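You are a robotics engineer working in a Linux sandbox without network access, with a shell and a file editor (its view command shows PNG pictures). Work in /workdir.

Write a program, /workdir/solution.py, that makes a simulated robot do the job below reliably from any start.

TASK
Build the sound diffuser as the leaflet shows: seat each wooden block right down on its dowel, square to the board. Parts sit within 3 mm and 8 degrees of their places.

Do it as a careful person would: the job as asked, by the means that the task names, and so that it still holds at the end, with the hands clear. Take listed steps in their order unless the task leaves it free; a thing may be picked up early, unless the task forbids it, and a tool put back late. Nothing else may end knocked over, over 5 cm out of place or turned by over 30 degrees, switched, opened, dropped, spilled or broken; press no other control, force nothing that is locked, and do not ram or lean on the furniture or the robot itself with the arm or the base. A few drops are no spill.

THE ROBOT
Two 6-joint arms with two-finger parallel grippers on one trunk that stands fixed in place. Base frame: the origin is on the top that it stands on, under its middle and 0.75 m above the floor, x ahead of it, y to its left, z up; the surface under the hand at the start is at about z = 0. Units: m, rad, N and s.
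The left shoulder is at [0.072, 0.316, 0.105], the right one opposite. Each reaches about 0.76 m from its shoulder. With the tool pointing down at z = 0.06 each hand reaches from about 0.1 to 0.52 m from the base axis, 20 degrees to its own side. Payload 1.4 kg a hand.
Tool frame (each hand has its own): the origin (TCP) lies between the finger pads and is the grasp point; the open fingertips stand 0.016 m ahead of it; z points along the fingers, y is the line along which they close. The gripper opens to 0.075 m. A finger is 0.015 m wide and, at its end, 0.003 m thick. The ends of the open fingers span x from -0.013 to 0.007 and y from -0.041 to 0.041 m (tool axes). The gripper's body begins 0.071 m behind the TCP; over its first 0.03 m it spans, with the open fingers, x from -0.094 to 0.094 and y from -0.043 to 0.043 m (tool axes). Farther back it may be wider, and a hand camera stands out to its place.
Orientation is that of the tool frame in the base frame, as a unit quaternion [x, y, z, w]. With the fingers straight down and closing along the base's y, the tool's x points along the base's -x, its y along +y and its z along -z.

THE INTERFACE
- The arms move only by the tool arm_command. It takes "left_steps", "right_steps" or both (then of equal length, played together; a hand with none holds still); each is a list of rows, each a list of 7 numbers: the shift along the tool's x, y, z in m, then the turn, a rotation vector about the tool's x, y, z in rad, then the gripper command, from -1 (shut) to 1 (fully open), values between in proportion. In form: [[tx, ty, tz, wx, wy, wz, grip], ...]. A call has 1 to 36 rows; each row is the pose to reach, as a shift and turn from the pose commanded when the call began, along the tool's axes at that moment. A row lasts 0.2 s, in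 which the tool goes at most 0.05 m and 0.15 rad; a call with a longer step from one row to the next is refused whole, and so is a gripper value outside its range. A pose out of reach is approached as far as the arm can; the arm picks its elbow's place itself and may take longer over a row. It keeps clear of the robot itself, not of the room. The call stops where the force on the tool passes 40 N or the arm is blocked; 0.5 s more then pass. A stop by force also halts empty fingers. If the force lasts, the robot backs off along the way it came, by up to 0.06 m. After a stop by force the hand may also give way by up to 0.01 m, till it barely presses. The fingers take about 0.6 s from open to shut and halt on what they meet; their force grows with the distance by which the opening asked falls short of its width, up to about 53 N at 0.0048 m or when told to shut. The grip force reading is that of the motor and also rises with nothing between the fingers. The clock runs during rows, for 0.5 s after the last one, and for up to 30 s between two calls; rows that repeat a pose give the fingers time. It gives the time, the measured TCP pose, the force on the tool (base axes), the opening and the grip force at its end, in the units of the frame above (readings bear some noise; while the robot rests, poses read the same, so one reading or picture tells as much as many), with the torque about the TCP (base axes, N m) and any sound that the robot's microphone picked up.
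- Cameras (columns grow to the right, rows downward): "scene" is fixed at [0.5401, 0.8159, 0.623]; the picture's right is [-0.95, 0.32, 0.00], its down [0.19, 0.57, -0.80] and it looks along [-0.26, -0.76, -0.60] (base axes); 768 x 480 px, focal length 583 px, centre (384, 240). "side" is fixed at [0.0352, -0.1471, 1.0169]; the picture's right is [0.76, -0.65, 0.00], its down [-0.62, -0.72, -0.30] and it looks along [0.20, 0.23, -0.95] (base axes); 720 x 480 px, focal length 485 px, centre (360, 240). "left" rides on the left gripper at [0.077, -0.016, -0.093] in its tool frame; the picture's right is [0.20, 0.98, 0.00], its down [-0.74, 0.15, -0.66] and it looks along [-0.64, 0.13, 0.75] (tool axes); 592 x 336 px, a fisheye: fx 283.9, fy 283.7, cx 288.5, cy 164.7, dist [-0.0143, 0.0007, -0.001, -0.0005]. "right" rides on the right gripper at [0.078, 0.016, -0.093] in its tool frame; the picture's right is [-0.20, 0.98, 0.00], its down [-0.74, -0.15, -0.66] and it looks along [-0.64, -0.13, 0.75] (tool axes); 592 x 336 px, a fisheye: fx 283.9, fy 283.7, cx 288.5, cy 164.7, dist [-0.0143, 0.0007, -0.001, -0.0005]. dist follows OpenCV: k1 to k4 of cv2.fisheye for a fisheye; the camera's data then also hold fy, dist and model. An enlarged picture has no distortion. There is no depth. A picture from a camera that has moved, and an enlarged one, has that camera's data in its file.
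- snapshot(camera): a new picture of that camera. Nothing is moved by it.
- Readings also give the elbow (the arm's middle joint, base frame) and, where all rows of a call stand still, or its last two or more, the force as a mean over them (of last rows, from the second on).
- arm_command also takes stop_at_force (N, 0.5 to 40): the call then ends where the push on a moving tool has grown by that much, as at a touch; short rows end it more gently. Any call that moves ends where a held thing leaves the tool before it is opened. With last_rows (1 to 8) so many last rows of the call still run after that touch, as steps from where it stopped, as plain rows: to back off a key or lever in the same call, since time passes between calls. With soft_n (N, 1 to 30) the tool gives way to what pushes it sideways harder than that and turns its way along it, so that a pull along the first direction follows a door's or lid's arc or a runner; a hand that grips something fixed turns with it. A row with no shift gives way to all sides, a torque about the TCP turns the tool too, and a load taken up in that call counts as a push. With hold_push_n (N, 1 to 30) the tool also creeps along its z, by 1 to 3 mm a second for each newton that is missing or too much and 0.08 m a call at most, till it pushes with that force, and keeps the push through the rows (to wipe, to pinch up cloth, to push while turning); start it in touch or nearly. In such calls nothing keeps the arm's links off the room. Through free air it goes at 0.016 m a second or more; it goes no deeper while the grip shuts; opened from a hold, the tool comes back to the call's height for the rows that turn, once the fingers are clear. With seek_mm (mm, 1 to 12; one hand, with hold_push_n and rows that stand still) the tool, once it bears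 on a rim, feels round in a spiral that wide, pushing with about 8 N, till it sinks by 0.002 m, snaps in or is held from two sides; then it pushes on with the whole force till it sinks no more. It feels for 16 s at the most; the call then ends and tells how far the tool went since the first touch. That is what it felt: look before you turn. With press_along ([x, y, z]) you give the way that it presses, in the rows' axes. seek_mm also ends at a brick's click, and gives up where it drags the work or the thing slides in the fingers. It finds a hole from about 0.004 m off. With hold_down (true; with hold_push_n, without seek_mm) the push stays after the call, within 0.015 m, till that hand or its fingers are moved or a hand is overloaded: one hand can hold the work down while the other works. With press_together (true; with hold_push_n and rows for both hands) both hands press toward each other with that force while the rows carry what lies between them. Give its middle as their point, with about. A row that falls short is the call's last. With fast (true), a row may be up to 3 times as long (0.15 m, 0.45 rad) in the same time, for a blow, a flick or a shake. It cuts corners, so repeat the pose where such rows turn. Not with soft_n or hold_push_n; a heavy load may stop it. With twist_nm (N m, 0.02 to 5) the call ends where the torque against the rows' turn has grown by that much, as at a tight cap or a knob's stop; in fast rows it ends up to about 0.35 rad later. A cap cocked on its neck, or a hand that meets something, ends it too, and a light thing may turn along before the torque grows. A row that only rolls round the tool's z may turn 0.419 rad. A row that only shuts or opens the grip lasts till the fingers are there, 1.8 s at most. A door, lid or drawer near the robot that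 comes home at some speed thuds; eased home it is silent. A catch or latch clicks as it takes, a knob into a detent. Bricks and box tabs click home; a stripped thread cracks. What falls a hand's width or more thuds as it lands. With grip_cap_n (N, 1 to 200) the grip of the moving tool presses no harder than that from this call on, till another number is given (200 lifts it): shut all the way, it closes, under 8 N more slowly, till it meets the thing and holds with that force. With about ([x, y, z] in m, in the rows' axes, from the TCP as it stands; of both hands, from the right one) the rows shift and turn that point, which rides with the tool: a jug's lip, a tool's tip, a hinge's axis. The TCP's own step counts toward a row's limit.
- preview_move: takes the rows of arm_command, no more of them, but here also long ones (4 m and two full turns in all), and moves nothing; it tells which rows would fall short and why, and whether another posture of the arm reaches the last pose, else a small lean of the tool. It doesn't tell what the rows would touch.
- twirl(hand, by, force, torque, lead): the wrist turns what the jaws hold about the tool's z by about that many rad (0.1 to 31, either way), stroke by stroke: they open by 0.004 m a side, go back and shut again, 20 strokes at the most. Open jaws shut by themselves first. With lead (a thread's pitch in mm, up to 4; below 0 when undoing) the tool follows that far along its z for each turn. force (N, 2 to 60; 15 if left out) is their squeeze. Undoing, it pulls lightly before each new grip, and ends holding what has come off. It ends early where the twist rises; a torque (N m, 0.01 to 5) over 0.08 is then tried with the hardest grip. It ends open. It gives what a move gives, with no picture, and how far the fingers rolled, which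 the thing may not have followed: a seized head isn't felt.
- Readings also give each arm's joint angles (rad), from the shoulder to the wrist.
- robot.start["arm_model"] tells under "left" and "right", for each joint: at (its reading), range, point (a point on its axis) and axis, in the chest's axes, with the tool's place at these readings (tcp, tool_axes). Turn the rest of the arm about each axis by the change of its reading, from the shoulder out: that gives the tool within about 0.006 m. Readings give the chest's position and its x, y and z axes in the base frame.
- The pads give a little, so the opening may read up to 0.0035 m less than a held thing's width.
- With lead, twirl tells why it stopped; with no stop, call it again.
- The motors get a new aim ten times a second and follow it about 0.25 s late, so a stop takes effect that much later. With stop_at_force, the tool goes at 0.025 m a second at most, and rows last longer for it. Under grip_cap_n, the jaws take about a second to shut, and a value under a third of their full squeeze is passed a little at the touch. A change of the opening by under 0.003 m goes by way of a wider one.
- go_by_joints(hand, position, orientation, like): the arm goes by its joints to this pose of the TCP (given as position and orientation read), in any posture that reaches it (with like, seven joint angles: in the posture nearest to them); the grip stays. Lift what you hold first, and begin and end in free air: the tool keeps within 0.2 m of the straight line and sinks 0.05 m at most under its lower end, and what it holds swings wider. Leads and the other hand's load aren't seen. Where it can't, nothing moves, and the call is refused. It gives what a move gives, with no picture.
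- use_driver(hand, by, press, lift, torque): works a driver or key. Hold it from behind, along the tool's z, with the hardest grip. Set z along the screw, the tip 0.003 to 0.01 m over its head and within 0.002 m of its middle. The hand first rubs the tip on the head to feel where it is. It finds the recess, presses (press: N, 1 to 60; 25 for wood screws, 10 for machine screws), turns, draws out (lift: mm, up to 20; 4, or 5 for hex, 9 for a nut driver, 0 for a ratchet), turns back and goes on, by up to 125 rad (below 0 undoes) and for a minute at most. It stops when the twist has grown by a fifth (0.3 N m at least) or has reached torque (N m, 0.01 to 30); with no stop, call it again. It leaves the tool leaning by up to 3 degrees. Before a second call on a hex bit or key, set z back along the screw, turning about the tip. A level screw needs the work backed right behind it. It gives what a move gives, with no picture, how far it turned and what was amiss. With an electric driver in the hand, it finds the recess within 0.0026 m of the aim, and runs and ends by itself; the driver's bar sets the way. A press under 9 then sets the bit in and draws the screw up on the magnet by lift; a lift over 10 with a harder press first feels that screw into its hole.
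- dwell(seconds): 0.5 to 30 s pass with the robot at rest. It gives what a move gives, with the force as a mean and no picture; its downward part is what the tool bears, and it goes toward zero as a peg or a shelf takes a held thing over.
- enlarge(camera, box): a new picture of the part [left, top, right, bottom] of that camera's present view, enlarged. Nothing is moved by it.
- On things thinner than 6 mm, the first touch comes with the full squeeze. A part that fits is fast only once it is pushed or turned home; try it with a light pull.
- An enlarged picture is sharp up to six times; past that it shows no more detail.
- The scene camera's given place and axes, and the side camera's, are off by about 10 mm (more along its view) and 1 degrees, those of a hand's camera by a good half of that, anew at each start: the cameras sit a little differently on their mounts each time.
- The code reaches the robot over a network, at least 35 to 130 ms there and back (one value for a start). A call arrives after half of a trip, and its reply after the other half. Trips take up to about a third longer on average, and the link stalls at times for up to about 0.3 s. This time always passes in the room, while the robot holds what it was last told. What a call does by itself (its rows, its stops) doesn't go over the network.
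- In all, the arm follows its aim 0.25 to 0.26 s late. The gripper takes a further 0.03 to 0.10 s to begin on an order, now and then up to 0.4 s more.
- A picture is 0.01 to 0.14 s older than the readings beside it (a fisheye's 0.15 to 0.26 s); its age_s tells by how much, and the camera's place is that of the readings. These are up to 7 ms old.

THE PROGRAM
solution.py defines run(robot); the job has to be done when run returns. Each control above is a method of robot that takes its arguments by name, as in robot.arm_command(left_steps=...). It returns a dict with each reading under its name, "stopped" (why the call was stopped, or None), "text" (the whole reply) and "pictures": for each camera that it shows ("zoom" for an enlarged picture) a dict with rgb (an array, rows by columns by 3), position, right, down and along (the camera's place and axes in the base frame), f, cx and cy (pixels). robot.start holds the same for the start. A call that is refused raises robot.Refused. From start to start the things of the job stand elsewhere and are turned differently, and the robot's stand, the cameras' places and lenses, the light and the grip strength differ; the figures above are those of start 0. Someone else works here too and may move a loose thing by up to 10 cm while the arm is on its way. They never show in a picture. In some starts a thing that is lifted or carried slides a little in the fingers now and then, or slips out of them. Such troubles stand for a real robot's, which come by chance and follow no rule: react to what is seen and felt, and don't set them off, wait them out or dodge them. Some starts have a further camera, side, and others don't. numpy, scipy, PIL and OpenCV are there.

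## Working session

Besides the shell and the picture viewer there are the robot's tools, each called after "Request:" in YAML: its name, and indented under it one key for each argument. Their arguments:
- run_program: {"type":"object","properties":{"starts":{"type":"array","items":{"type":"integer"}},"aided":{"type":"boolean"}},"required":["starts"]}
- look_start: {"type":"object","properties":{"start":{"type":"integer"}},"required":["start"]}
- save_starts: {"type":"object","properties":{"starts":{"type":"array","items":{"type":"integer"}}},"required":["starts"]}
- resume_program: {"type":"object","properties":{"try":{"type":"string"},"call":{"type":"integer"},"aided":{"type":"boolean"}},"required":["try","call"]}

Start 0 reads:
time: 0.0
left_position: [0.1881, 0.5274, 0.1316]
left_orientation: [-0.001, 1.0, 0.004, -0.002]
left_force: [0.2, 1.1, -0.3]
left_torque: [0.02, 0.01, 0.0]
left_grip_width: 0.0751
left_grip_force: 0.1
left_joint angles: [-0.92, 0.045, 0.0, 1.754, 1.339, 1.578, -0.918]
left_elbow: [0.0799, 0.3259, 0.369]
right_position: [0.398, -0.2978, 0.1308]
right_orientation: [0.001, 1.0, 0.002, -0.001]
right_force: [0.2, 0.4, 0.3]
right_torque: [-0.03, -0.01, -0.03]
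right_grip_width: 0.0751
right_grip_force: 0.1
right_joint angles: [0.005, 0.436, 0.0, 1.269, 1.438, 1.567, 0.007]
right_elbow: [0.1912, -0.2991, 0.3442]
chest position: [0.0, -0.0, 0.105]
chest axes: [[1.0, 0.0, 0.0], [0.0, 1.0, 0.0], [0.0, 0.0, 1.0]]
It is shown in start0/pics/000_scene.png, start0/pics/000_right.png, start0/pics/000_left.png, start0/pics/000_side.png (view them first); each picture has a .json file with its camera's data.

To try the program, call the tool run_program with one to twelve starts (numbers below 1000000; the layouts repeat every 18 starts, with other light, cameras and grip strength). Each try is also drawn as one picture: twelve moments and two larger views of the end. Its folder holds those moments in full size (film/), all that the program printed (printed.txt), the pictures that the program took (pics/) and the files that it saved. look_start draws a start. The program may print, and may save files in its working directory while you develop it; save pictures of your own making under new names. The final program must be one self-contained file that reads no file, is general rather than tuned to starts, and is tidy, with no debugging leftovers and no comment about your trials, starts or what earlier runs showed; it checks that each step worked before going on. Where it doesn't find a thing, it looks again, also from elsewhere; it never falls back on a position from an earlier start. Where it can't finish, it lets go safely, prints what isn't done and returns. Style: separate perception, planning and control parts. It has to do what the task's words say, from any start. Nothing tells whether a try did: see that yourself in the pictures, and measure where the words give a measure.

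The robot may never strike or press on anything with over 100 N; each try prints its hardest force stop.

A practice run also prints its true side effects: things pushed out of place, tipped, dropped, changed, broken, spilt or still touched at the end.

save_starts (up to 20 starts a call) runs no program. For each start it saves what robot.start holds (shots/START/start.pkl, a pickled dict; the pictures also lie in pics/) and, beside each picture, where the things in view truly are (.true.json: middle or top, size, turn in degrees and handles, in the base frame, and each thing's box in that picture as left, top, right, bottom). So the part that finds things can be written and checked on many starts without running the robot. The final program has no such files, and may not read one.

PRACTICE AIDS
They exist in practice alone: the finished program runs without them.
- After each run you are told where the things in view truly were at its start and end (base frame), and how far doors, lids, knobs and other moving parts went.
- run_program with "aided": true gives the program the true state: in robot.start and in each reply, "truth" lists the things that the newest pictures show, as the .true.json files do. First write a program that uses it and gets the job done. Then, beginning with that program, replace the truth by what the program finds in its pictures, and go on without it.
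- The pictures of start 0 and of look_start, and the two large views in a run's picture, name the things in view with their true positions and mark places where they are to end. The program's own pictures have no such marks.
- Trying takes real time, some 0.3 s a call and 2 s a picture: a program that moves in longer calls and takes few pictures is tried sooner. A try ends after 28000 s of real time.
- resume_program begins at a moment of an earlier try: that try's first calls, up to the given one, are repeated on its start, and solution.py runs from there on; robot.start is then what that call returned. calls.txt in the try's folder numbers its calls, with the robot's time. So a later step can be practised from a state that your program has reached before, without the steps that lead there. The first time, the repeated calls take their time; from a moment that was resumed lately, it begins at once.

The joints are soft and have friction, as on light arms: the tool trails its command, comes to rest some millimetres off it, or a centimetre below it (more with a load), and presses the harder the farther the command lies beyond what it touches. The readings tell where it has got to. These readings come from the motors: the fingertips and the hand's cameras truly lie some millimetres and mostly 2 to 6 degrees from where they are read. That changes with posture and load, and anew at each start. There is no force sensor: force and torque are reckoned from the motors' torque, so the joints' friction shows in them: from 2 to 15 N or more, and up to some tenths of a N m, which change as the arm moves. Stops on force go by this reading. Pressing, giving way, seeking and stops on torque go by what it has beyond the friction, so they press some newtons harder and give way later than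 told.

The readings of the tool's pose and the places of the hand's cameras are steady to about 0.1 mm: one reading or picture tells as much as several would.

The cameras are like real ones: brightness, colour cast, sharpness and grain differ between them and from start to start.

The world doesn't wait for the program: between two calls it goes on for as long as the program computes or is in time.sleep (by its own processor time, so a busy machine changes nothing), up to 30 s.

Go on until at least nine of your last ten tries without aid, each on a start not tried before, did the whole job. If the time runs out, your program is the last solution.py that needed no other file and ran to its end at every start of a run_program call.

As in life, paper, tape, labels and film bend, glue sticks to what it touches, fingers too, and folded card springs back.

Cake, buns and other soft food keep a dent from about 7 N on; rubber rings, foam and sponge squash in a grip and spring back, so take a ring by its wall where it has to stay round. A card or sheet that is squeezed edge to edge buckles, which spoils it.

```bash
cd /workdir; ls -laR . | head -60; for f in start0/pics/*.json; do echo $f; cat $f; echo; done; nproc; free -g; python3 -V; python3 -c "import cv2, scipy, numpy; print(cv2.__version__, scipy.__version__, numpy.__version__)"; pip list 2>/dev/null
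```

```text
.:
total 16
drwxr-xr-x  4 agent agent 4096 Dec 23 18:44 .
drwxr-xr-x 22 root  root  4096 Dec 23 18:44 ..
drwxr-xr-x  2 agent agent 4096 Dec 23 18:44 pics
drwxr-xr-x  3 agent agent 4096 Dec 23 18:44 start0

./pics:
total 8
drwxr-xr-x 2 agent agent 4096 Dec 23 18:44 .
drwxr-xr-x 4 agent agent 4096 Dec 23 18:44 ..

./start0:
total 12
drwxr-xr-x 3 agent agent 4096 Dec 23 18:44 .
drwxr-xr-x 4 agent agent 4096 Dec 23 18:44 ..
drwxr-xr-x 2 agent agent 4096 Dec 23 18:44 pics

./start0/pics:
total 1700
drwxr-xr-x 2 agent agent   4096 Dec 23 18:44 .
drwxr-xr-x 3 agent agent   4096 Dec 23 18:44 ..
-rw-r--r-- 1 agent agent    270 Jan  1  1970 000_left.json
-rw-r--r-- 1 agent agent 306831 Jan  1  1970 000_left.png
-rw-r--r-- 1 agent agent    275 Jan  1  1970 000_right.json
-rw-r--r-- 1 agent agent 299432 Jan  1  1970 000_right.png
-rw-r--r-- 1 agent agent    196 Jan  1  1970 000_scene.json
-rw-r--r-- 1 agent agent 519375 Jan  1  1970 000_scene.png
-rw-r--r-- 1 agent agent    199 Jan  1  1970 000_side.json
-rw-r--r-- 1 agent agent 583863 Jan  1  1970 000_side.png
start0/pics/000_left.json
{"position": [0.112, 0.511, 0.2257], "right": [-0.204, 0.9789, 0.0072], "down": [0.7408, 0.1496, 0.6549], "along": [0.64, 0.1389, -0.7557], "f": 283.9, "cx": 288.5, "cy": 164.7, "fy": 283.7, "dist": [-0.0143, 0.0007, -0.001, -0.0005], "model": "fisheye", "age_s": 0.203}
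start0/pics/000_right.json
{"position": [0.3211, -0.2817, 0.2243], "right": [0.2052, 0.9787, 0.0032], "down": [0.7391, -0.1571, 0.655], "along": [0.6416, -0.132, -0.7557], "f": 283.9, "cx": 288.5, "cy": 164.7, "fy": 283.7, "dist": [-0.0143, 0.0007, -0.001, -0.0005], "model": "fisheye", "age_s": 0.225}
start0/pics/000_scene.json
{"position": [0.5401, 0.8159, 0.623], "right": [-0.9462, 0.3234, 0.0], "down": [0.1934, 0.5659, -0.8015], "along": [-0.2592, -0.7584, -0.598], "f": 582.8, "cx": 384.0, "cy": 240.0, "age_s": 0.045}
start0/pics/000_side.json
{"position": [0.0352, -0.1471, 1.0169], "right": [0.7604, -0.6495, 0.0], "down": [-0.6191, -0.7248, -0.3024], "along": [0.1964, 0.2299, -0.9532], "f": 485.1, "cx": 360.0, "cy": 240.0, "age_s": 0.027}
2
               total        used        free      shared  buff/cache   available
Mem:               3           0           3           0           0           3
Swap:              0           0           0
Python 3.13.15
4.12.0 1.16.1 2.3.5
```

View /workdir/start0/pics/000_scene.png

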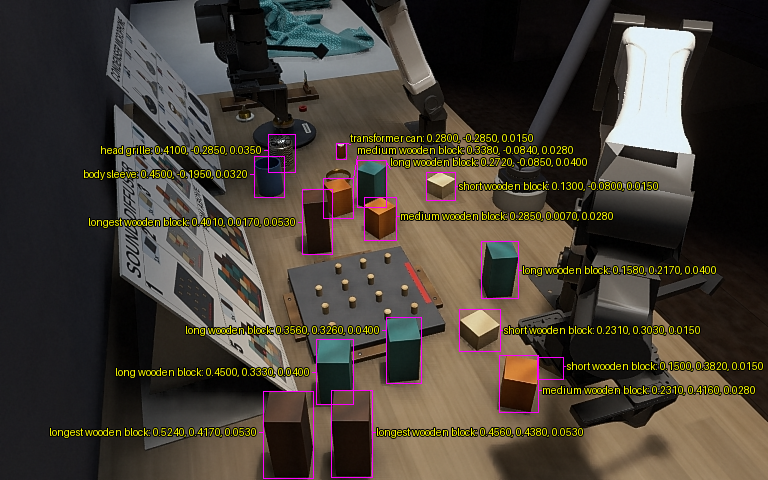

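View /workdir/start0/pics/000_side.png

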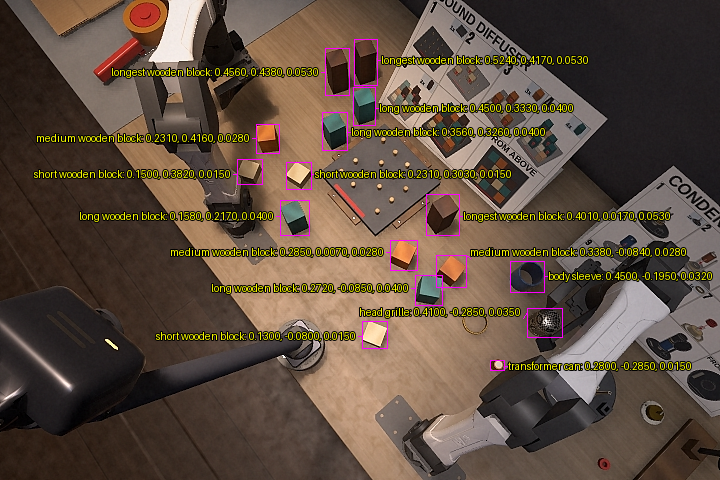

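View /workdir/start0/pics/000_left.png

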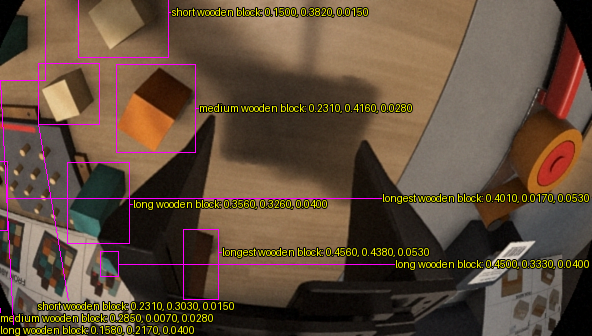

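View /workdir/start0/pics/000_right.png

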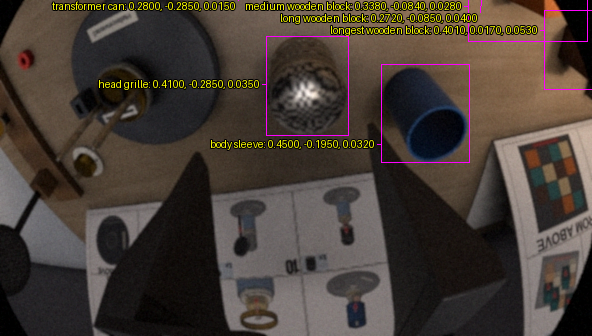

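Request:
save_starts:
  starts: [0,1,2,3,4,5,6,7,8,9,10,11,12,13,14,15,16,17]

```text
shots/0: start.pkl, pics/000_scene.true.json, pics/000_right.true.json, pics/000_left.true.json, pics/000_side.true.json
shots/1: start.pkl, pics/000_scene.true.json, pics/000_right.true.json, pics/000_left.true.json, pics/000_side.true.json
shots/2: start.pkl, pics/000_scene.true.json, pics/000_right.true.json, pics/000_left.true.json, pics/000_side.true.json
shots/3: start.pkl, pics/000_scene.true.json, pics/000_right.true.json, pics/000_left.true.json, pics/000_side.true.json
shots/4: start.pkl, pics/000_scene.true.json, pics/000_right.true.json, pics/000_left.true.json, pics/000_side.true.json
shots/5: start.pkl, pics/000_scene.true.json, pics/000_right.true.json, pics/000_left.true.json, pics/000_side.true.json
shots/6: start.pkl, pics/000_scene.true.json, pics/000_right.true.json, pics/000_left.true.json, pics/000_side.true.json
shots/7: start.pkl, pics/000_scene.true.json, pics/000_right.true.json, pics/000_left.true.json, pics/000_side.true.json
shots/8: start.pkl, pics/000_scene.true.json, pics/000_right.true.json, pics/000_left.true.json, pics/000_side.true.json
shots/9: start.pkl, pics/000_scene.true.json, pics/000_right.true.json, pics/000_left.true.json, pics/000_side.true.json
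shots/10: start.pkl, pics/000_scene.true.json, pics/000_right.true.json, pics/000_left.true.json, pics/000_side.true.json
shots/11: start.pkl, pics/000_scene.true.json, pics/000_right.true.json, pics/000_left.true.json, pics/000_side.true.json
shots/12: start.pkl, pics/000_scene.true.json, pics/000_right.true.json, pics/000_left.true.json, pics/000_side.true.json
shots/13: start.pkl, pics/000_scene.true.json, pics/000_right.true.json, pics/000_left.true.json, pics/000_side.true.json
shots/14: start.pkl, pics/000_scene.true.json, pics/000_right.true.json, pics/000_left.true.json, pics/000_side.true.json
shots/15: start.pkl, pics/000_scene.true.json, pics/000_right.true.json, pics/000_left.true.json, pics/000_side.true.json
shots/16: start.pkl, pics/000_scene.true.json, pics/000_right.true.json, pics/000_left.true.json, pics/000_side.true.json
shots/17: start.pkl, pics/000_scene.true.json, pics/000_right.true.json, pics/000_left.true.json, pics/000_side.true.json
```

Request:
look_start:
  start: 1

```text
time: 0.0
left_position: [0.3996, 0.298, 0.1312]
left_orientation: [-0.001, 1.0, -0.002, 0.003]
left_force: [-1.4, -1.2, -0.6]
left_torque: [-0.05, 0.01, -0.02]
left_grip_width: 0.0749
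left_grip_force: 0.0
left_joint angles: [0.003, 0.436, 0.0, 1.267, 1.433, 1.567, 0.005]
left_elbow: [0.191, 0.2992, 0.344]
right_position: [0.3991, -0.2978, 0.1309]
right_orientation: [0.0, 1.0, 0.002, 0.003]
right_force: [-0.6, -0.2, -0.1]
right_torque: [0.04, -0.02, -0.01]
right_grip_width: 0.0749
right_grip_force: 0.0
right_joint angles: [0.005, 0.435, 0.0, 1.271, 1.431, 1.567, 0.005]
right_elbow: [0.1911, -0.299, 0.3451]
chest position: [0.0001, 0.0001, 0.105]
chest axes: [[1.0, 0.0, 0.0], [0.0, 1.0, 0.0], [0.0, 0.0, 1.0]]
pictures: runs/002_start1/pics/000_scene.png, runs/002_start1/pics/000_right.png, runs/002_start1/pics/000_left.png, runs/002_start1/pics/000_side.png
```

```bash
cd /workdir; ls -R shots/0 runs; cat shots/0/pics/000_side.true.json; echo; python3 -c "
import pickle
s=pickle.load(open('shots/0/start.pkl','rb'))
for k,v in s.items():
    if k=='pictures':
        for c,p in v.items():
            print(c,{a:(b if a!='rgb' else b.shape) for a,b in p.items()})
    else: print(k,repr(v))
"
```

```text
runs:
002_start1

runs/002_start1:
pics

runs/002_start1/pics:
000_left.json
000_left.png
000_right.json
000_right.png
000_scene.json
000_scene.png
000_side.json
000_side.png

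shots/0:
pics
start.pkl

shots/0/pics:
000_left.json
000_left.png
000_left.true.json
000_right.json
000_right.png
000_right.true.json
000_scene.json
000_scene.png
000_scene.true.json
000_side.json
000_side.png
000_side.true.json
{"time_s": 0.0, "things": [{"name": "short wooden block", "centre": [0.13, -0.08, 0.015], "size": [0.04, 0.04, 0.03], "yaw": 28.0, "tilt": 0, "foot_top_z": [0.0, 0.03], "box": [362, 321, 387, 348]}, {"name": "short wooden block", "centre": [0.15, 0.382, 0.015], "size": [0.04, 0.04, 0.03], "yaw": -58.0, "tilt": 0, "foot_top_z": [0.0, 0.03], "box": [237, 159, 262, 184]}, {"name": "short wooden block", "centre": [0.231, 0.303, 0.015], "size": [0.04, 0.04, 0.03], "yaw": -74.0, "tilt": 0, "foot_top_z": [0.0, 0.03], "box": [286, 162, 311, 189]}, {"name": "medium wooden block", "centre": [0.285, 0.007, 0.028], "size": [0.04, 0.04, 0.055], "yaw": -66.0, "tilt": 0, "foot_top_z": [0.0, 0.055], "box": [390, 240, 417, 270]}, {"name": "medium wooden block", "centre": [0.231, 0.416, 0.028], "size": [0.04, 0.04, 0.055], "yaw": -122.0, "tilt": 0, "foot_top_z": [0.0, 0.055], "box": [256, 124, 279, 153]}, {"name": "medium wooden block", "centre": [0.338, -0.084, 0.028], "size": [0.04, 0.04, 0.055], "yaw": -79.0, "tilt": 0, "foot_top_z": [0.0, 0.055], "box": [436, 255, 466, 287]}, {"name": "long wooden block", "centre": [0.158, 0.217, 0.04], "size": [0.04, 0.04, 0.08], "yaw": -13.0, "tilt": 0, "foot_top_z": [0.0, 0.08], "box": [280, 200, 309, 235]}, {"name": "long wooden block", "centre": [0.45, 0.333, 0.04], "size": [0.04, 0.04, 0.08], "yaw": -109.0, "tilt": 0, "foot_top_z": [0.0, 0.08], "box": [353, 87, 375, 125]}, {"name": "long wooden block", "centre": [0.272, -0.085, 0.04], "size": [0.04, 0.04, 0.08], "yaw": -51.0, "tilt": 0, "foot_top_z": [0.0, 0.08], "box":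 [415, 275, 442, 305]}, {"name": "long wooden block", "centre": [0.356, 0.326, 0.04], "size": [0.04, 0.04, 0.08], "yaw": -102.0, "tilt": 0, "foot_top_z": [0.0, 0.08], "box": [322, 112, 347, 150]}, {"name": "longest wooden block", "centre": [0.524, 0.417, 0.053], "size": [0.04, 0.04, 0.105], "yaw": -109.0, "tilt": 0, "foot_top_z": [0.0, 0.105], "box": [354, 39, 377, 85]}, {"name": "longest wooden block", "centre": [0.456, 0.438, 0.053], "size": [0.04, 0.04, 0.105], "yaw": -109.0, "tilt": 0, "foot_top_z": [0.0, 0.105], "box": [325, 48, 349, 95]}, {"name": "longest wooden block", "centre": [0.401, 0.017, 0.053], "size": [0.04, 0.04, 0.105], "yaw": -98.0, "tilt": 0, "foot_top_z": [0.0, 0.105], "box": [426, 194, 459, 235]}, {"name": "head grille", "centre": [0.41, -0.285, 0.035], "size": [0.051, 0.051, 0.069], "yaw": -90.0, "tilt": 0, "foot_top_z": [0.0, 0.069], "box": [527, 308, 562, 337]}, {"name": "body sleeve", "centre": [0.45, -0.195, 0.032], "size": [0.051, 0.051, 0.064], "yaw": -90.0, "tilt": 0, "foot_top_z": [0.0, 0.064], "box": [510, 261, 544, 292]}, {"name": "transformer can", "centre": [0.28, -0.285, 0.015], "size": [0.02, 0.02, 0.03], "yaw": -90.0, "tilt": 0, "foot_top_z": [0.0, 0.03], "box": [490, 360, 504, 370]}]}
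stopped None
text 'time: 0.0\nleft_position: [0.1881, 0.5274, 0.1316]\nleft_orientation: [-0.001, 1.0, 0.004, -0.002]\nleft_force: [0.2, 1.1, -0.3]\nleft_torque: [0.02, 0.01, 0.0]\nleft_grip_width: 0.0751\nleft_grip_force: 0.1\nleft_joint angles: [-0.92, 0.045, 0.0, 1.754, 1.339, 1.578, -0.918]\nleft_elbow: [0.0799, 0.3259, 0.369]\nright_position: [0.398, -0.2978, 0.1308]\nright_orientation: [0.001, 1.0, 0.002, -0.001]\nright_force: [0.2, 0.4, 0.3]\nright_torque: [-0.03, -0.01, -0.03]\nright_grip_width: 0.0751\nright_grip_force: 0.1\nright_joint angles: [0.005, 0.436, 0.0, 1.269, 1.438, 1.567, 0.007]\nright_elbow: [0.1912, -0.2991, 0.3442]\nchest position: [0.0, -0.0, 0.105]\nchest axes: [[1.0, 0.0, 0.0], [0.0, 1.0, 0.0], [0.0, 0.0, 1.0]]'
time 0.0
left_position [0.1881, 0.5274, 0.1316]
left_orientation [-0.001, 1.0, 0.004, -0.002]
left_force [0.2, 1.1, -0.3]
left_torque [0.02, 0.01, 0.0]
left_grip_width 0.0751
left_grip_force 0.1
left_joint angles [-0.92, 0.045, 0.0, 1.754, 1.339, 1.578, -0.918]
left_elbow [0.0799, 0.3259, 0.369]
right_position [0.398, -0.2978, 0.1308]
right_orientation [0.001, 1.0, 0.002, -0.001]
right_force [0.2, 0.4, 0.3]
right_torque [-0.03, -0.01, -0.03]
right_grip_width 0.0751
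right_grip_force 0.1
right_joint angles [0.005, 0.436, 0.0, 1.269, 1.438, 1.567, 0.007]
right_elbow [0.1912, -0.2991, 0.3442]
chest position [0.0, -0.0, 0.105]
chest axes [[1.0, 0.0, 0.0], [0.0, 1.0, 0.0], [0.0, 0.0, 1.0]]
scene {'position': array([0.5401, 0.8159, 0.623 ]), 'right': array([-0.9462,  0.3234,  0.    ]), 'down': array([ 0.1934,  0.5659, -0.8015]), 'along': array([-0.2592, -0.7584, -0.598 ]), 'f': 582.8, 'cx': 384.0, 'cy': 240.0, 'age_s': 0.045, 'rgb': (480, 768, 3)}
right {'position': array([ 0.3211, -0.2817,  0.2243]), 'right': array([0.2052, 0.9787, 0.0032]), 'down': array([ 0.7391, -0.1571,  0.655 ]), 'along': array([ 0.6416, -0.132 , -0.7557]), 'f': 283.9, 'cx': 288.5, 'cy': 164.7, 'fy': 283.7, 'dist': array([-0.0143,  0.0007, -0.001 , -0.0005]), 'model': 'fisheye', 'age_s': 0.225, 'rgb': (336, 592, 3)}
left {'position': array([0.112 , 0.511 , 0.2257]), 'right': array([-0.204 ,  0.9789,  0.0072]), 'down': array([0.7408, 0.1496, 0.6549]), 'along': array([ 0.64  ,  0.1389, -0.7557]), 'f': 283.9, 'cx': 288.5, 'cy': 164.7, 'fy': 283.7, 'dist': array([-0.0143,  0.0007, -0.001 , -0.0005]), 'model': 'fisheye', 'age_s': 0.203, 'rgb': (336, 592, 3)}
side {'position': array([ 0.0352, -0.1471,  1.0169]), 'right': array([ 0.7604, -0.6495,  0.    ]), 'down': array([-0.6191, -0.7248, -0.3024]), 'along': array([ 0.1964,  0.2299, -0.9532]), 'f': 485.1, 'cx': 360.0, 'cy': 240.0, 'age_s': 0.027, 'rgb': (480, 720, 3)}
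arm_model {'left': {'at': [-0.91909, 0.0459, 0.0, 1.75336, 1.33937, 1.57725, -0.91735], 'range': [[-2.58309, 3.01942], [-1.53589, 2.05949], [0.0, 0.0], [0.03491, 3.05433], [-1.53589, 1.53589], [0.03491, 3.10669], [-2.05949, 2.05949]], 'point': [[0.06, 0.3, -0.0409], [0.0722, 0.3159, 0.0], [0.0722, 0.3159, 0.0], [0.0795, 0.3255, 0.2638], [0.2325, 0.5261, 0.2667], [0.2565, 0.5577, 0.1928], [0.2325, 0.5265, 0.1574]], 'axis': [[0.0, 0.0, -1.0], [-0.7951, 0.6065, 0.0], [0.0, 0.0, 0.0], [-0.7951, 0.6065, 0.0], [-0.7951, 0.6065, 0.0], [0.6065, 0.7951, 0.0029], [0.0034, -0.0063, 1.0]], 'slides': [False, False, False, False, False, False, False], 'tcp': [0.188, 0.5272, 0.0266], 'tool_axes': [[-1.0, -0.0019, 0.0034], [-0.0018, 1.0, 0.0063], [-0.0034, 0.0063, -1.0]]}, 'right': {'at': [0.00436, 0.43581, 0.0, 1.2692, 1.4378, 1.56748, 0.00628], 'range': [[-2.58309, 3.01942], [-1.53589, 2.05949], [0.0, 0.0], [0.03491, 3.05433], [-1.53589, 1.53589], [0.03491, 3.10669], [-2.05949, 2.05949]], 'point': [[0.06, -0.3, -0.0409], [0.08, -0.2999, 0.0], [0.08, -0.2999, 0.0], [0.1914, -0.2994, 0.2394], [0.4422, -0.2983, 0.2661], [0.4817, -0.2981, 0.192], [0.4421, -0.2982, 0.1568]], 'axis': [[0.0, 0.0, 1.0], [-0.0044, 1.0, 0.0], [0.0, 0.0, 0.0], [-0.0044, 1.0, 0.0], [-0.0044, 1.0, 0.0], [-1.0, -0.0044, 0.0011], [-0.0011, 0.0033, -1.0]], 'slides': [False, False, False, False, False, False, False], 'tcp': [0.398, -0.2977, 0.0258], 'tool_axes': [[-1.0, 0.0019, 0.0011], [0.0019, 1.0, 0.0033], [-0.0011, 0.0033, -1.0]]}}
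```

View /workdir/runs/002_start1/pics/000_scene.png

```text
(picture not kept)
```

```bash
cd /workdir; mkdir -p tmp; cat > tmp/m.py <<'E'
import pickle,numpy as np,cv2,json
S=[pickle.load(open(f'shots/{i}/start.pkl','rb')) for i in range(18)]
for cam in ['scene','side']:
  for part in range(3):
    ims=[]
    for i in range(part*6,part*6+6):
        p=S[i]['pictures'].get(cam)
        im=np.zeros((480,768,3),np.uint8)
        if p is not None:
            r=p['rgb'][...,::-1]; h,w=r.shape[:2]; im[:min(h,480),:min(w,768)]=r[:480,:768]
        cv2.putText(im,str(i),(10,30),0,1,(0,255,255),2)
        ims.append(im)
    cv2.imwrite(f'tmp/{cam}{part}.png',np.vstack([np.hstack(ims[k:k+2]) for k in (0,2,4)]))
for i,s in enumerate(S):
    print(i,s['left_position'],s['right_position'],s['chest position'])
    for c,p in s['pictures'].items():
        print('   ',c,p['rgb'].shape,p['position'],p['along'],p['f'],p['cx'],p['cy'],p.get('dist'))
E
python3 tmp/m.py
```

```text
0 [0.1881, 0.5274, 0.1316] [0.398, -0.2978, 0.1308] [0.0, -0.0, 0.105]
    scene (480, 768, 3) [0.5401 0.8159 0.623 ] [-0.2592 -0.7584 -0.598 ] 582.8 384.0 240.0 None
    right (336, 592, 3) [ 0.3211 -0.2817  0.2243] [ 0.6416 -0.132  -0.7557] 283.9 288.5 164.7 [-0.0143  0.0007 -0.001  -0.0005]
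    left (336, 592, 3) [0.112  0.511  0.2257] [ 0.64    0.1389 -0.7557] 283.9 288.5 164.7 [-0.0143  0.0007 -0.001  -0.0005]
    side (480, 720, 3) [ 0.0352 -0.1471  1.0169] [ 0.1964  0.2299 -0.9532] 485.1 360.0 240.0 None
1 [0.3996, 0.298, 0.1312] [0.3991, -0.2978, 0.1309] [0.0001, 0.0001, 0.105]
    scene (480, 768, 3) [ 0.4391 -0.7815  1.1117] [-0.1836  0.5671 -0.8029] 659.4 384.0 240.0 None
    right (336, 592, 3) [ 0.3211 -0.2816  0.224 ] [ 0.646  -0.1313 -0.752 ] 283.9 288.5 164.7 [-0.0143  0.0007 -0.001  -0.0005]
    left (336, 592, 3) [0.3217 0.2834 0.2247] [ 0.6462  0.131  -0.7519] 283.9 288.5 164.7 [-0.0143  0.0007 -0.001  -0.0005]
    side (480, 720, 3) [-0.0811  0.0413  0.9727] [ 0.3724 -0.1658 -0.9131] 629.3 360.0 240.0 None
2 [0.3962, 0.2977, 0.1323] [0.3971, -0.2977, 0.1314] [0.0, 0.0, 0.105]
    scene (480, 768, 3) [-0.4578  0.996   1.219 ] [ 0.428  -0.6298 -0.6482] 659.4 384.0 240.0 None
    right (336, 592, 3) [ 0.3199 -0.2808  0.225 ] [ 0.6394 -0.1377 -0.7564] 283.9 288.5 164.7 [-0.0143  0.0007 -0.001  -0.0005]
    left (336, 592, 3) [0.3183 0.2826 0.227 ] [ 0.6382  0.1325 -0.7584] 283.9 288.5 164.7 [-0.0143  0.0007 -0.001  -0.0005]
    side (480, 720, 3) [0.1029 0.0965 1.0267] [ 0.1645 -0.1719 -0.9713] 576.5 360.0 240.0 None
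3 [0.3978, 0.2976, 0.1316] [0.3981, -0.2985, 0.1307] [0.0, -0.0001, 0.1051]
    scene (480, 768, 3) [-0.4866  1.0024  1.3282] [ 0.4118 -0.5628 -0.7167] 659.4 384.0 240.0 None
    right (336, 592, 3) [ 0.3211 -0.2826  0.2241] [ 0.6456 -0.1328 -0.7521] 283.9 288.5 164.7 [-0.0143  0.0007 -0.001  -0.0005]
    left (336, 592, 3) [0.3218 0.2811 0.226 ] [ 0.6434  0.1317 -0.7541] 283.9 288.5 164.7 [-0.0143  0.0007 -0.001  -0.0005]
    side (480, 720, 3) [-0.0328 -0.159   0.9883] [ 0.2551  0.197  -0.9466] 487.5 360.0 240.0 None
4 [0.3983, 0.2979, 0.1302] [0.3999, -0.2981, 0.1303] [0.0, 0.0, 0.105]
    scene (480, 768, 3) [-0.2691 -0.356   0.815 ] [ 0.5177  0.4238 -0.7432] 619.8 384.0 240.0 None
    right (336, 592, 3) [ 0.3213 -0.2816  0.2232] [ 0.6506 -0.131  -0.748 ] 283.9 288.5 164.7 [-0.0143  0.0007 -0.001  -0.0005]
    left (336, 592, 3) [0.3201 0.2833 0.2242] [ 0.6433  0.1341 -0.7538] 283.9 288.5 164.7 [-0.0143  0.0007 -0.001  -0.0005]
    side (480, 720, 3) [0.0826 0.0808 1.0636] [ 0.1451 -0.0522 -0.988 ] 494.0 360.0 240.0 None
5 [0.3987, 0.2975, 0.131] [0.3988, -0.2981, 0.1305] [-0.0, -0.0001, 0.1051]
    scene (480, 768, 3) [-0.3127 -0.7154  0.9634] [ 0.4584  0.5913 -0.6635] 659.4 384.0 240.0 None
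    right (336, 592, 3) [ 0.3207 -0.2825  0.2238] [ 0.6467 -0.1322 -0.7513] 283.9 288.5 164.7 [-0.0143  0.0007 -0.001  -0.0005]
    left (336, 592, 3) [0.3206 0.2805 0.225 ] [ 0.6455  0.1323 -0.7522] 283.9 288.5 164.7 [-0.0143  0.0007 -0.001  -0.0005]
    side (480, 720, 3) [0.1111 0.0102 1.0284] [ 0.1084 -0.0228 -0.9938] 481.2 360.0 240.0 None
6 [0.3987, 0.2976, 0.1314] [0.3975, -0.2978, 0.131] [0.0001, 0.0001, 0.1049]
    scene (480, 768, 3) [-0.0703 -0.3218  0.8807] [ 0.3422  0.3438 -0.8745] 493.7 384.0 240.0 None
    right (336, 592, 3) [ 0.3199 -0.282   0.2245] [ 0.6431 -0.1314 -0.7544] 283.9 288.5 164.7 [-0.0143  0.0007 -0.001  -0.0005]
    left (336, 592, 3) [0.3199 0.2817 0.2252] [ 0.6445  0.1327 -0.753 ] 283.9 288.5 164.7 [-0.0143  0.0007 -0.001  -0.0005]
    side (480, 720, 3) [ 0.2883 -0.162   1.3672] [-0.0652  0.1313 -0.9892] 659.4 360.0 240.0 None
7 [0.2028, 0.5208, 0.1335] [0.3988, -0.2982, 0.1306] [0.0001, 0.0001, 0.1051]
    scene (480, 768, 3) [-0.1095 -0.3122  0.8794] [ 0.4019  0.4061 -0.8207] 564.9 384.0 240.0 None
    right (336, 592, 3) [ 0.3213 -0.2819  0.2239] [ 0.6458 -0.1328 -0.7519] 283.9 288.5 164.7 [-0.0143  0.0007 -0.001  -0.0005]
    left (336, 592, 3) [0.1262 0.504  0.2275] [ 0.6417  0.1451 -0.7531] 283.9 288.5 164.7 [-0.0143  0.0007 -0.001  -0.0005]
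    side (480, 720, 3) [0.3708 0.0118 1.0623] [-0.1019  0.0774 -0.9918] 601.6 360.0 240.0 None
8 [0.3978, 0.2977, 0.1356] [0.398, -0.2979, 0.1309] [0.0001, -0.0003, 0.105]
    scene (480, 768, 3) [ 0.5894 -0.4092  0.793 ] [-0.3432  0.5059 -0.7914] 568.6 384.0 240.0 None
    right (336, 592, 3) [ 0.3207 -0.2823  0.2242] [ 0.6444 -0.1333 -0.7529] 283.9 288.5 164.7 [-0.0143  0.0007 -0.001  -0.0005]
    left (336, 592, 3) [0.3215 0.2809 0.23  ] [ 0.6424  0.1315 -0.755 ] 283.9 288.5 164.7 [-0.0143  0.0007 -0.001  -0.0005]
    side (480, 720, 3) [ 0.0244 -0.1047  1.0222] [ 0.2478  0.1672 -0.9543] 522.7 360.0 240.0 None
9 [0.3972, 0.298, 0.1323] [0.3992, -0.2978, 0.1306] [-0.0001, -0.0001, 0.105]
    scene (480, 768, 3) [-0.0724 -0.386   0.9133] [ 0.3176  0.4605 -0.8289] 651.8 384.0 240.0 None
    right (336, 592, 3) [ 0.3215 -0.2826  0.2236] [ 0.6479 -0.131  -0.7503] 283.9 288.5 164.7 [-0.0143  0.0007 -0.001  -0.0005]
    left (336, 592, 3) [0.3199 0.2807 0.2266] [ 0.6405  0.1334 -0.7563] 283.9 288.5 164.7 [-0.0143  0.0007 -0.001  -0.0005]
    side (480, 720, 3) [0.2951 0.0488 1.0818] [-0.0607 -0.0597 -0.9964] 422.2 360.0 240.0 None
10 [0.399, 0.2979, 0.1222] [0.3975, -0.2979, 0.1316] [0.0, -0.0001, 0.105]
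    scene (480, 768, 3) [0.2809 0.5573 0.8557] [-0.0486 -0.5355 -0.8432] 544.9 384.0 240.0 None
    right (336, 592, 3) [ 0.3199 -0.2811  0.2251] [ 0.6405 -0.1341 -0.7561] 283.9 288.5 164.7 [-0.0143  0.0007 -0.001  -0.0005]
    left (336, 592, 3) [0.3209 0.2831 0.216 ] [ 0.6459  0.133  -0.7517] 283.9 288.5 164.7 [-0.0143  0.0007 -0.001  -0.0005]
    side (480, 720, 3) [ 0.0305 -0.1361  0.9962] [ 0.1894  0.1164 -0.975 ] 436.7 360.0 240.0 None
11 [0.2525, 0.4827, 0.1324] [0.3988, -0.2975, 0.1309] [-0.0001, -0.0001, 0.1051]
    scene (480, 768, 3) [-0.225 -0.334  0.792] [ 0.5269  0.4128 -0.743 ] 599.4 384.0 240.0 None
    right (336, 592, 3) [ 0.3206 -0.2819  0.224 ] [ 0.6466 -0.1306 -0.7516] 283.9 288.5 164.7 [-0.0143  0.0007 -0.001  -0.0005]
    left (336, 592, 3) [0.1741 0.4653 0.2266] [ 0.6396  0.1424 -0.7554] 283.9 288.5 164.7 [-0.0143  0.0007 -0.001  -0.0005]
    side (480, 720, 3) [-0.0758 -0.0076  1.361 ] [ 0.2323  0.0133 -0.9726] 659.4 360.0 240.0 None
12 [0.3971, 0.2977, 0.1319] [0.3983, -0.2979, 0.1312] [-0.0003, -0.0001, 0.1051]
    scene (480, 768, 3) [0.0903 0.5477 0.8888] [ 0.13   -0.5101 -0.8502] 598.7 384.0 240.0 None
    right (336, 592, 3) [ 0.3209 -0.282   0.2242] [ 0.6431 -0.1331 -0.7542] 283.9 288.5 164.7 [-0.0143  0.0007 -0.001  -0.0005]
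    left (336, 592, 3) [0.321  0.2811 0.2264] [ 0.6384  0.1305 -0.7585] 283.9 288.5 164.7 [-0.0143  0.0007 -0.001  -0.0005]
    side (480, 720, 3) [ 0.0838 -0.0831  1.029 ] [ 0.1511  0.0824 -0.9851] 433.5 360.0 240.0 None
13 [0.3981, 0.2977, 0.1342] [0.3971, -0.2978, 0.1313] [-0.0001, -0.0002, 0.105]
    scene (480, 768, 3) [-0.1775 -0.3529  0.8839] [ 0.3887  0.3554 -0.8501] 548.0 384.0 240.0 None
    right (336, 592, 3) [ 0.3208 -0.282   0.2249] [ 0.6402 -0.1331 -0.7566] 283.9 288.5 164.7 [-0.0143  0.0007 -0.001  -0.0005]
    left (336, 592, 3) [0.3223 0.2813 0.2284] [ 0.6442  0.1318 -0.7535] 283.9 288.5 164.7 [-0.0143  0.0007 -0.001  -0.0005]
    side (480, 720, 3) [0.2771 0.1043 1.0287] [-0.0747 -0.1213 -0.9898] 472.3 360.0 240.0 None
14 [0.3992, 0.2976, 0.1307] [0.3995, -0.2979, 0.1304] [0.0, -0.0001, 0.1049]
    scene (480, 768, 3) [ 0.0144 -0.417   0.873 ] [ 0.2796  0.4495 -0.8484] 490.4 384.0 240.0 None
    right (336, 592, 3) [ 0.3223 -0.2817  0.223 ] [ 0.6484 -0.1321 -0.7497] 283.9 288.5 164.7 [-0.0143  0.0007 -0.001  -0.0005]
    left (336, 592, 3) [0.3239 0.2825 0.2236] [ 0.6473  0.131  -0.7509] 283.9 288.5 164.7 [-0.0143  0.0007 -0.001  -0.0005]
    side (480, 720, 3) [-0.0266 -0.0789  1.3732] [ 0.1863  0.0524 -0.9811] 659.4 360.0 240.0 None
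15 [0.3972, 0.2979, 0.1317] [0.3972, -0.2982, 0.1308] [-0.0001, -0.0001, 0.105]
    scene (480, 768, 3) [-0.6324 -1.0743  1.0848] [ 0.5488  0.5903 -0.5919] 659.4 384.0 240.0 None
    right (336, 592, 3) [ 0.3203 -0.2824  0.2245] [ 0.6409 -0.1334 -0.756 ] 283.9 288.5 164.7 [-0.0143  0.0007 -0.001  -0.0005]
    left (336, 592, 3) [0.3211 0.2808 0.2261] [ 0.6398  0.1305 -0.7574] 283.9 288.5 164.7 [-0.0143  0.0007 -0.001  -0.0005]
    side (480, 720, 3) [0.0807 0.0955 1.0062] [ 0.1906 -0.2504 -0.9492] 579.3 360.0 240.0 None
16 [0.3968, 0.2979, 0.1326] [0.3989, -0.298, 0.131] [-0.0, -0.0001, 0.105]
    scene (480, 768, 3) [-0.1946 -0.3533  0.7805] [ 0.4995  0.4527 -0.7386] 619.7 384.0 240.0 None
    right (336, 592, 3) [ 0.3204 -0.2824  0.224 ] [ 0.646  -0.134  -0.7515] 283.9 288.5 164.7 [-0.0143  0.0007 -0.001  -0.0005]
    left (336, 592, 3) [0.32   0.2803 0.2264] [ 0.6396  0.1327 -0.7571] 283.9 288.5 164.7 [-0.0143  0.0007 -0.001  -0.0005]
    side (480, 720, 3) [-0.0155 -0.0406  1.342 ] [ 0.226   0.0412 -0.9733] 659.4 360.0 240.0 None
17 [0.3975, 0.2979, 0.1321] [0.3974, -0.2979, 0.1307] [-0.0, 0.0, 0.1051]
    scene (480, 768, 3) [-0.7757  1.2519  1.5635] [ 0.4747 -0.5871 -0.6558] 659.4 384.0 240.0 None
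    right (336, 592, 3) [ 0.3208 -0.2819  0.2242] [ 0.641  -0.1317 -0.7562] 283.9 288.5 164.7 [-0.0143  0.0007 -0.001  -0.0005]
    left (336, 592, 3) [0.3221 0.2822 0.2267] [ 0.6407  0.1318 -0.7564] 283.9 288.5 164.7 [-0.0143  0.0007 -0.001  -0.0005]
    side (480, 720, 3) [-0.0267 -0.0206  1.022 ] [ 0.2479  0.0159 -0.9687] 507.3 360.0 240.0 None
```

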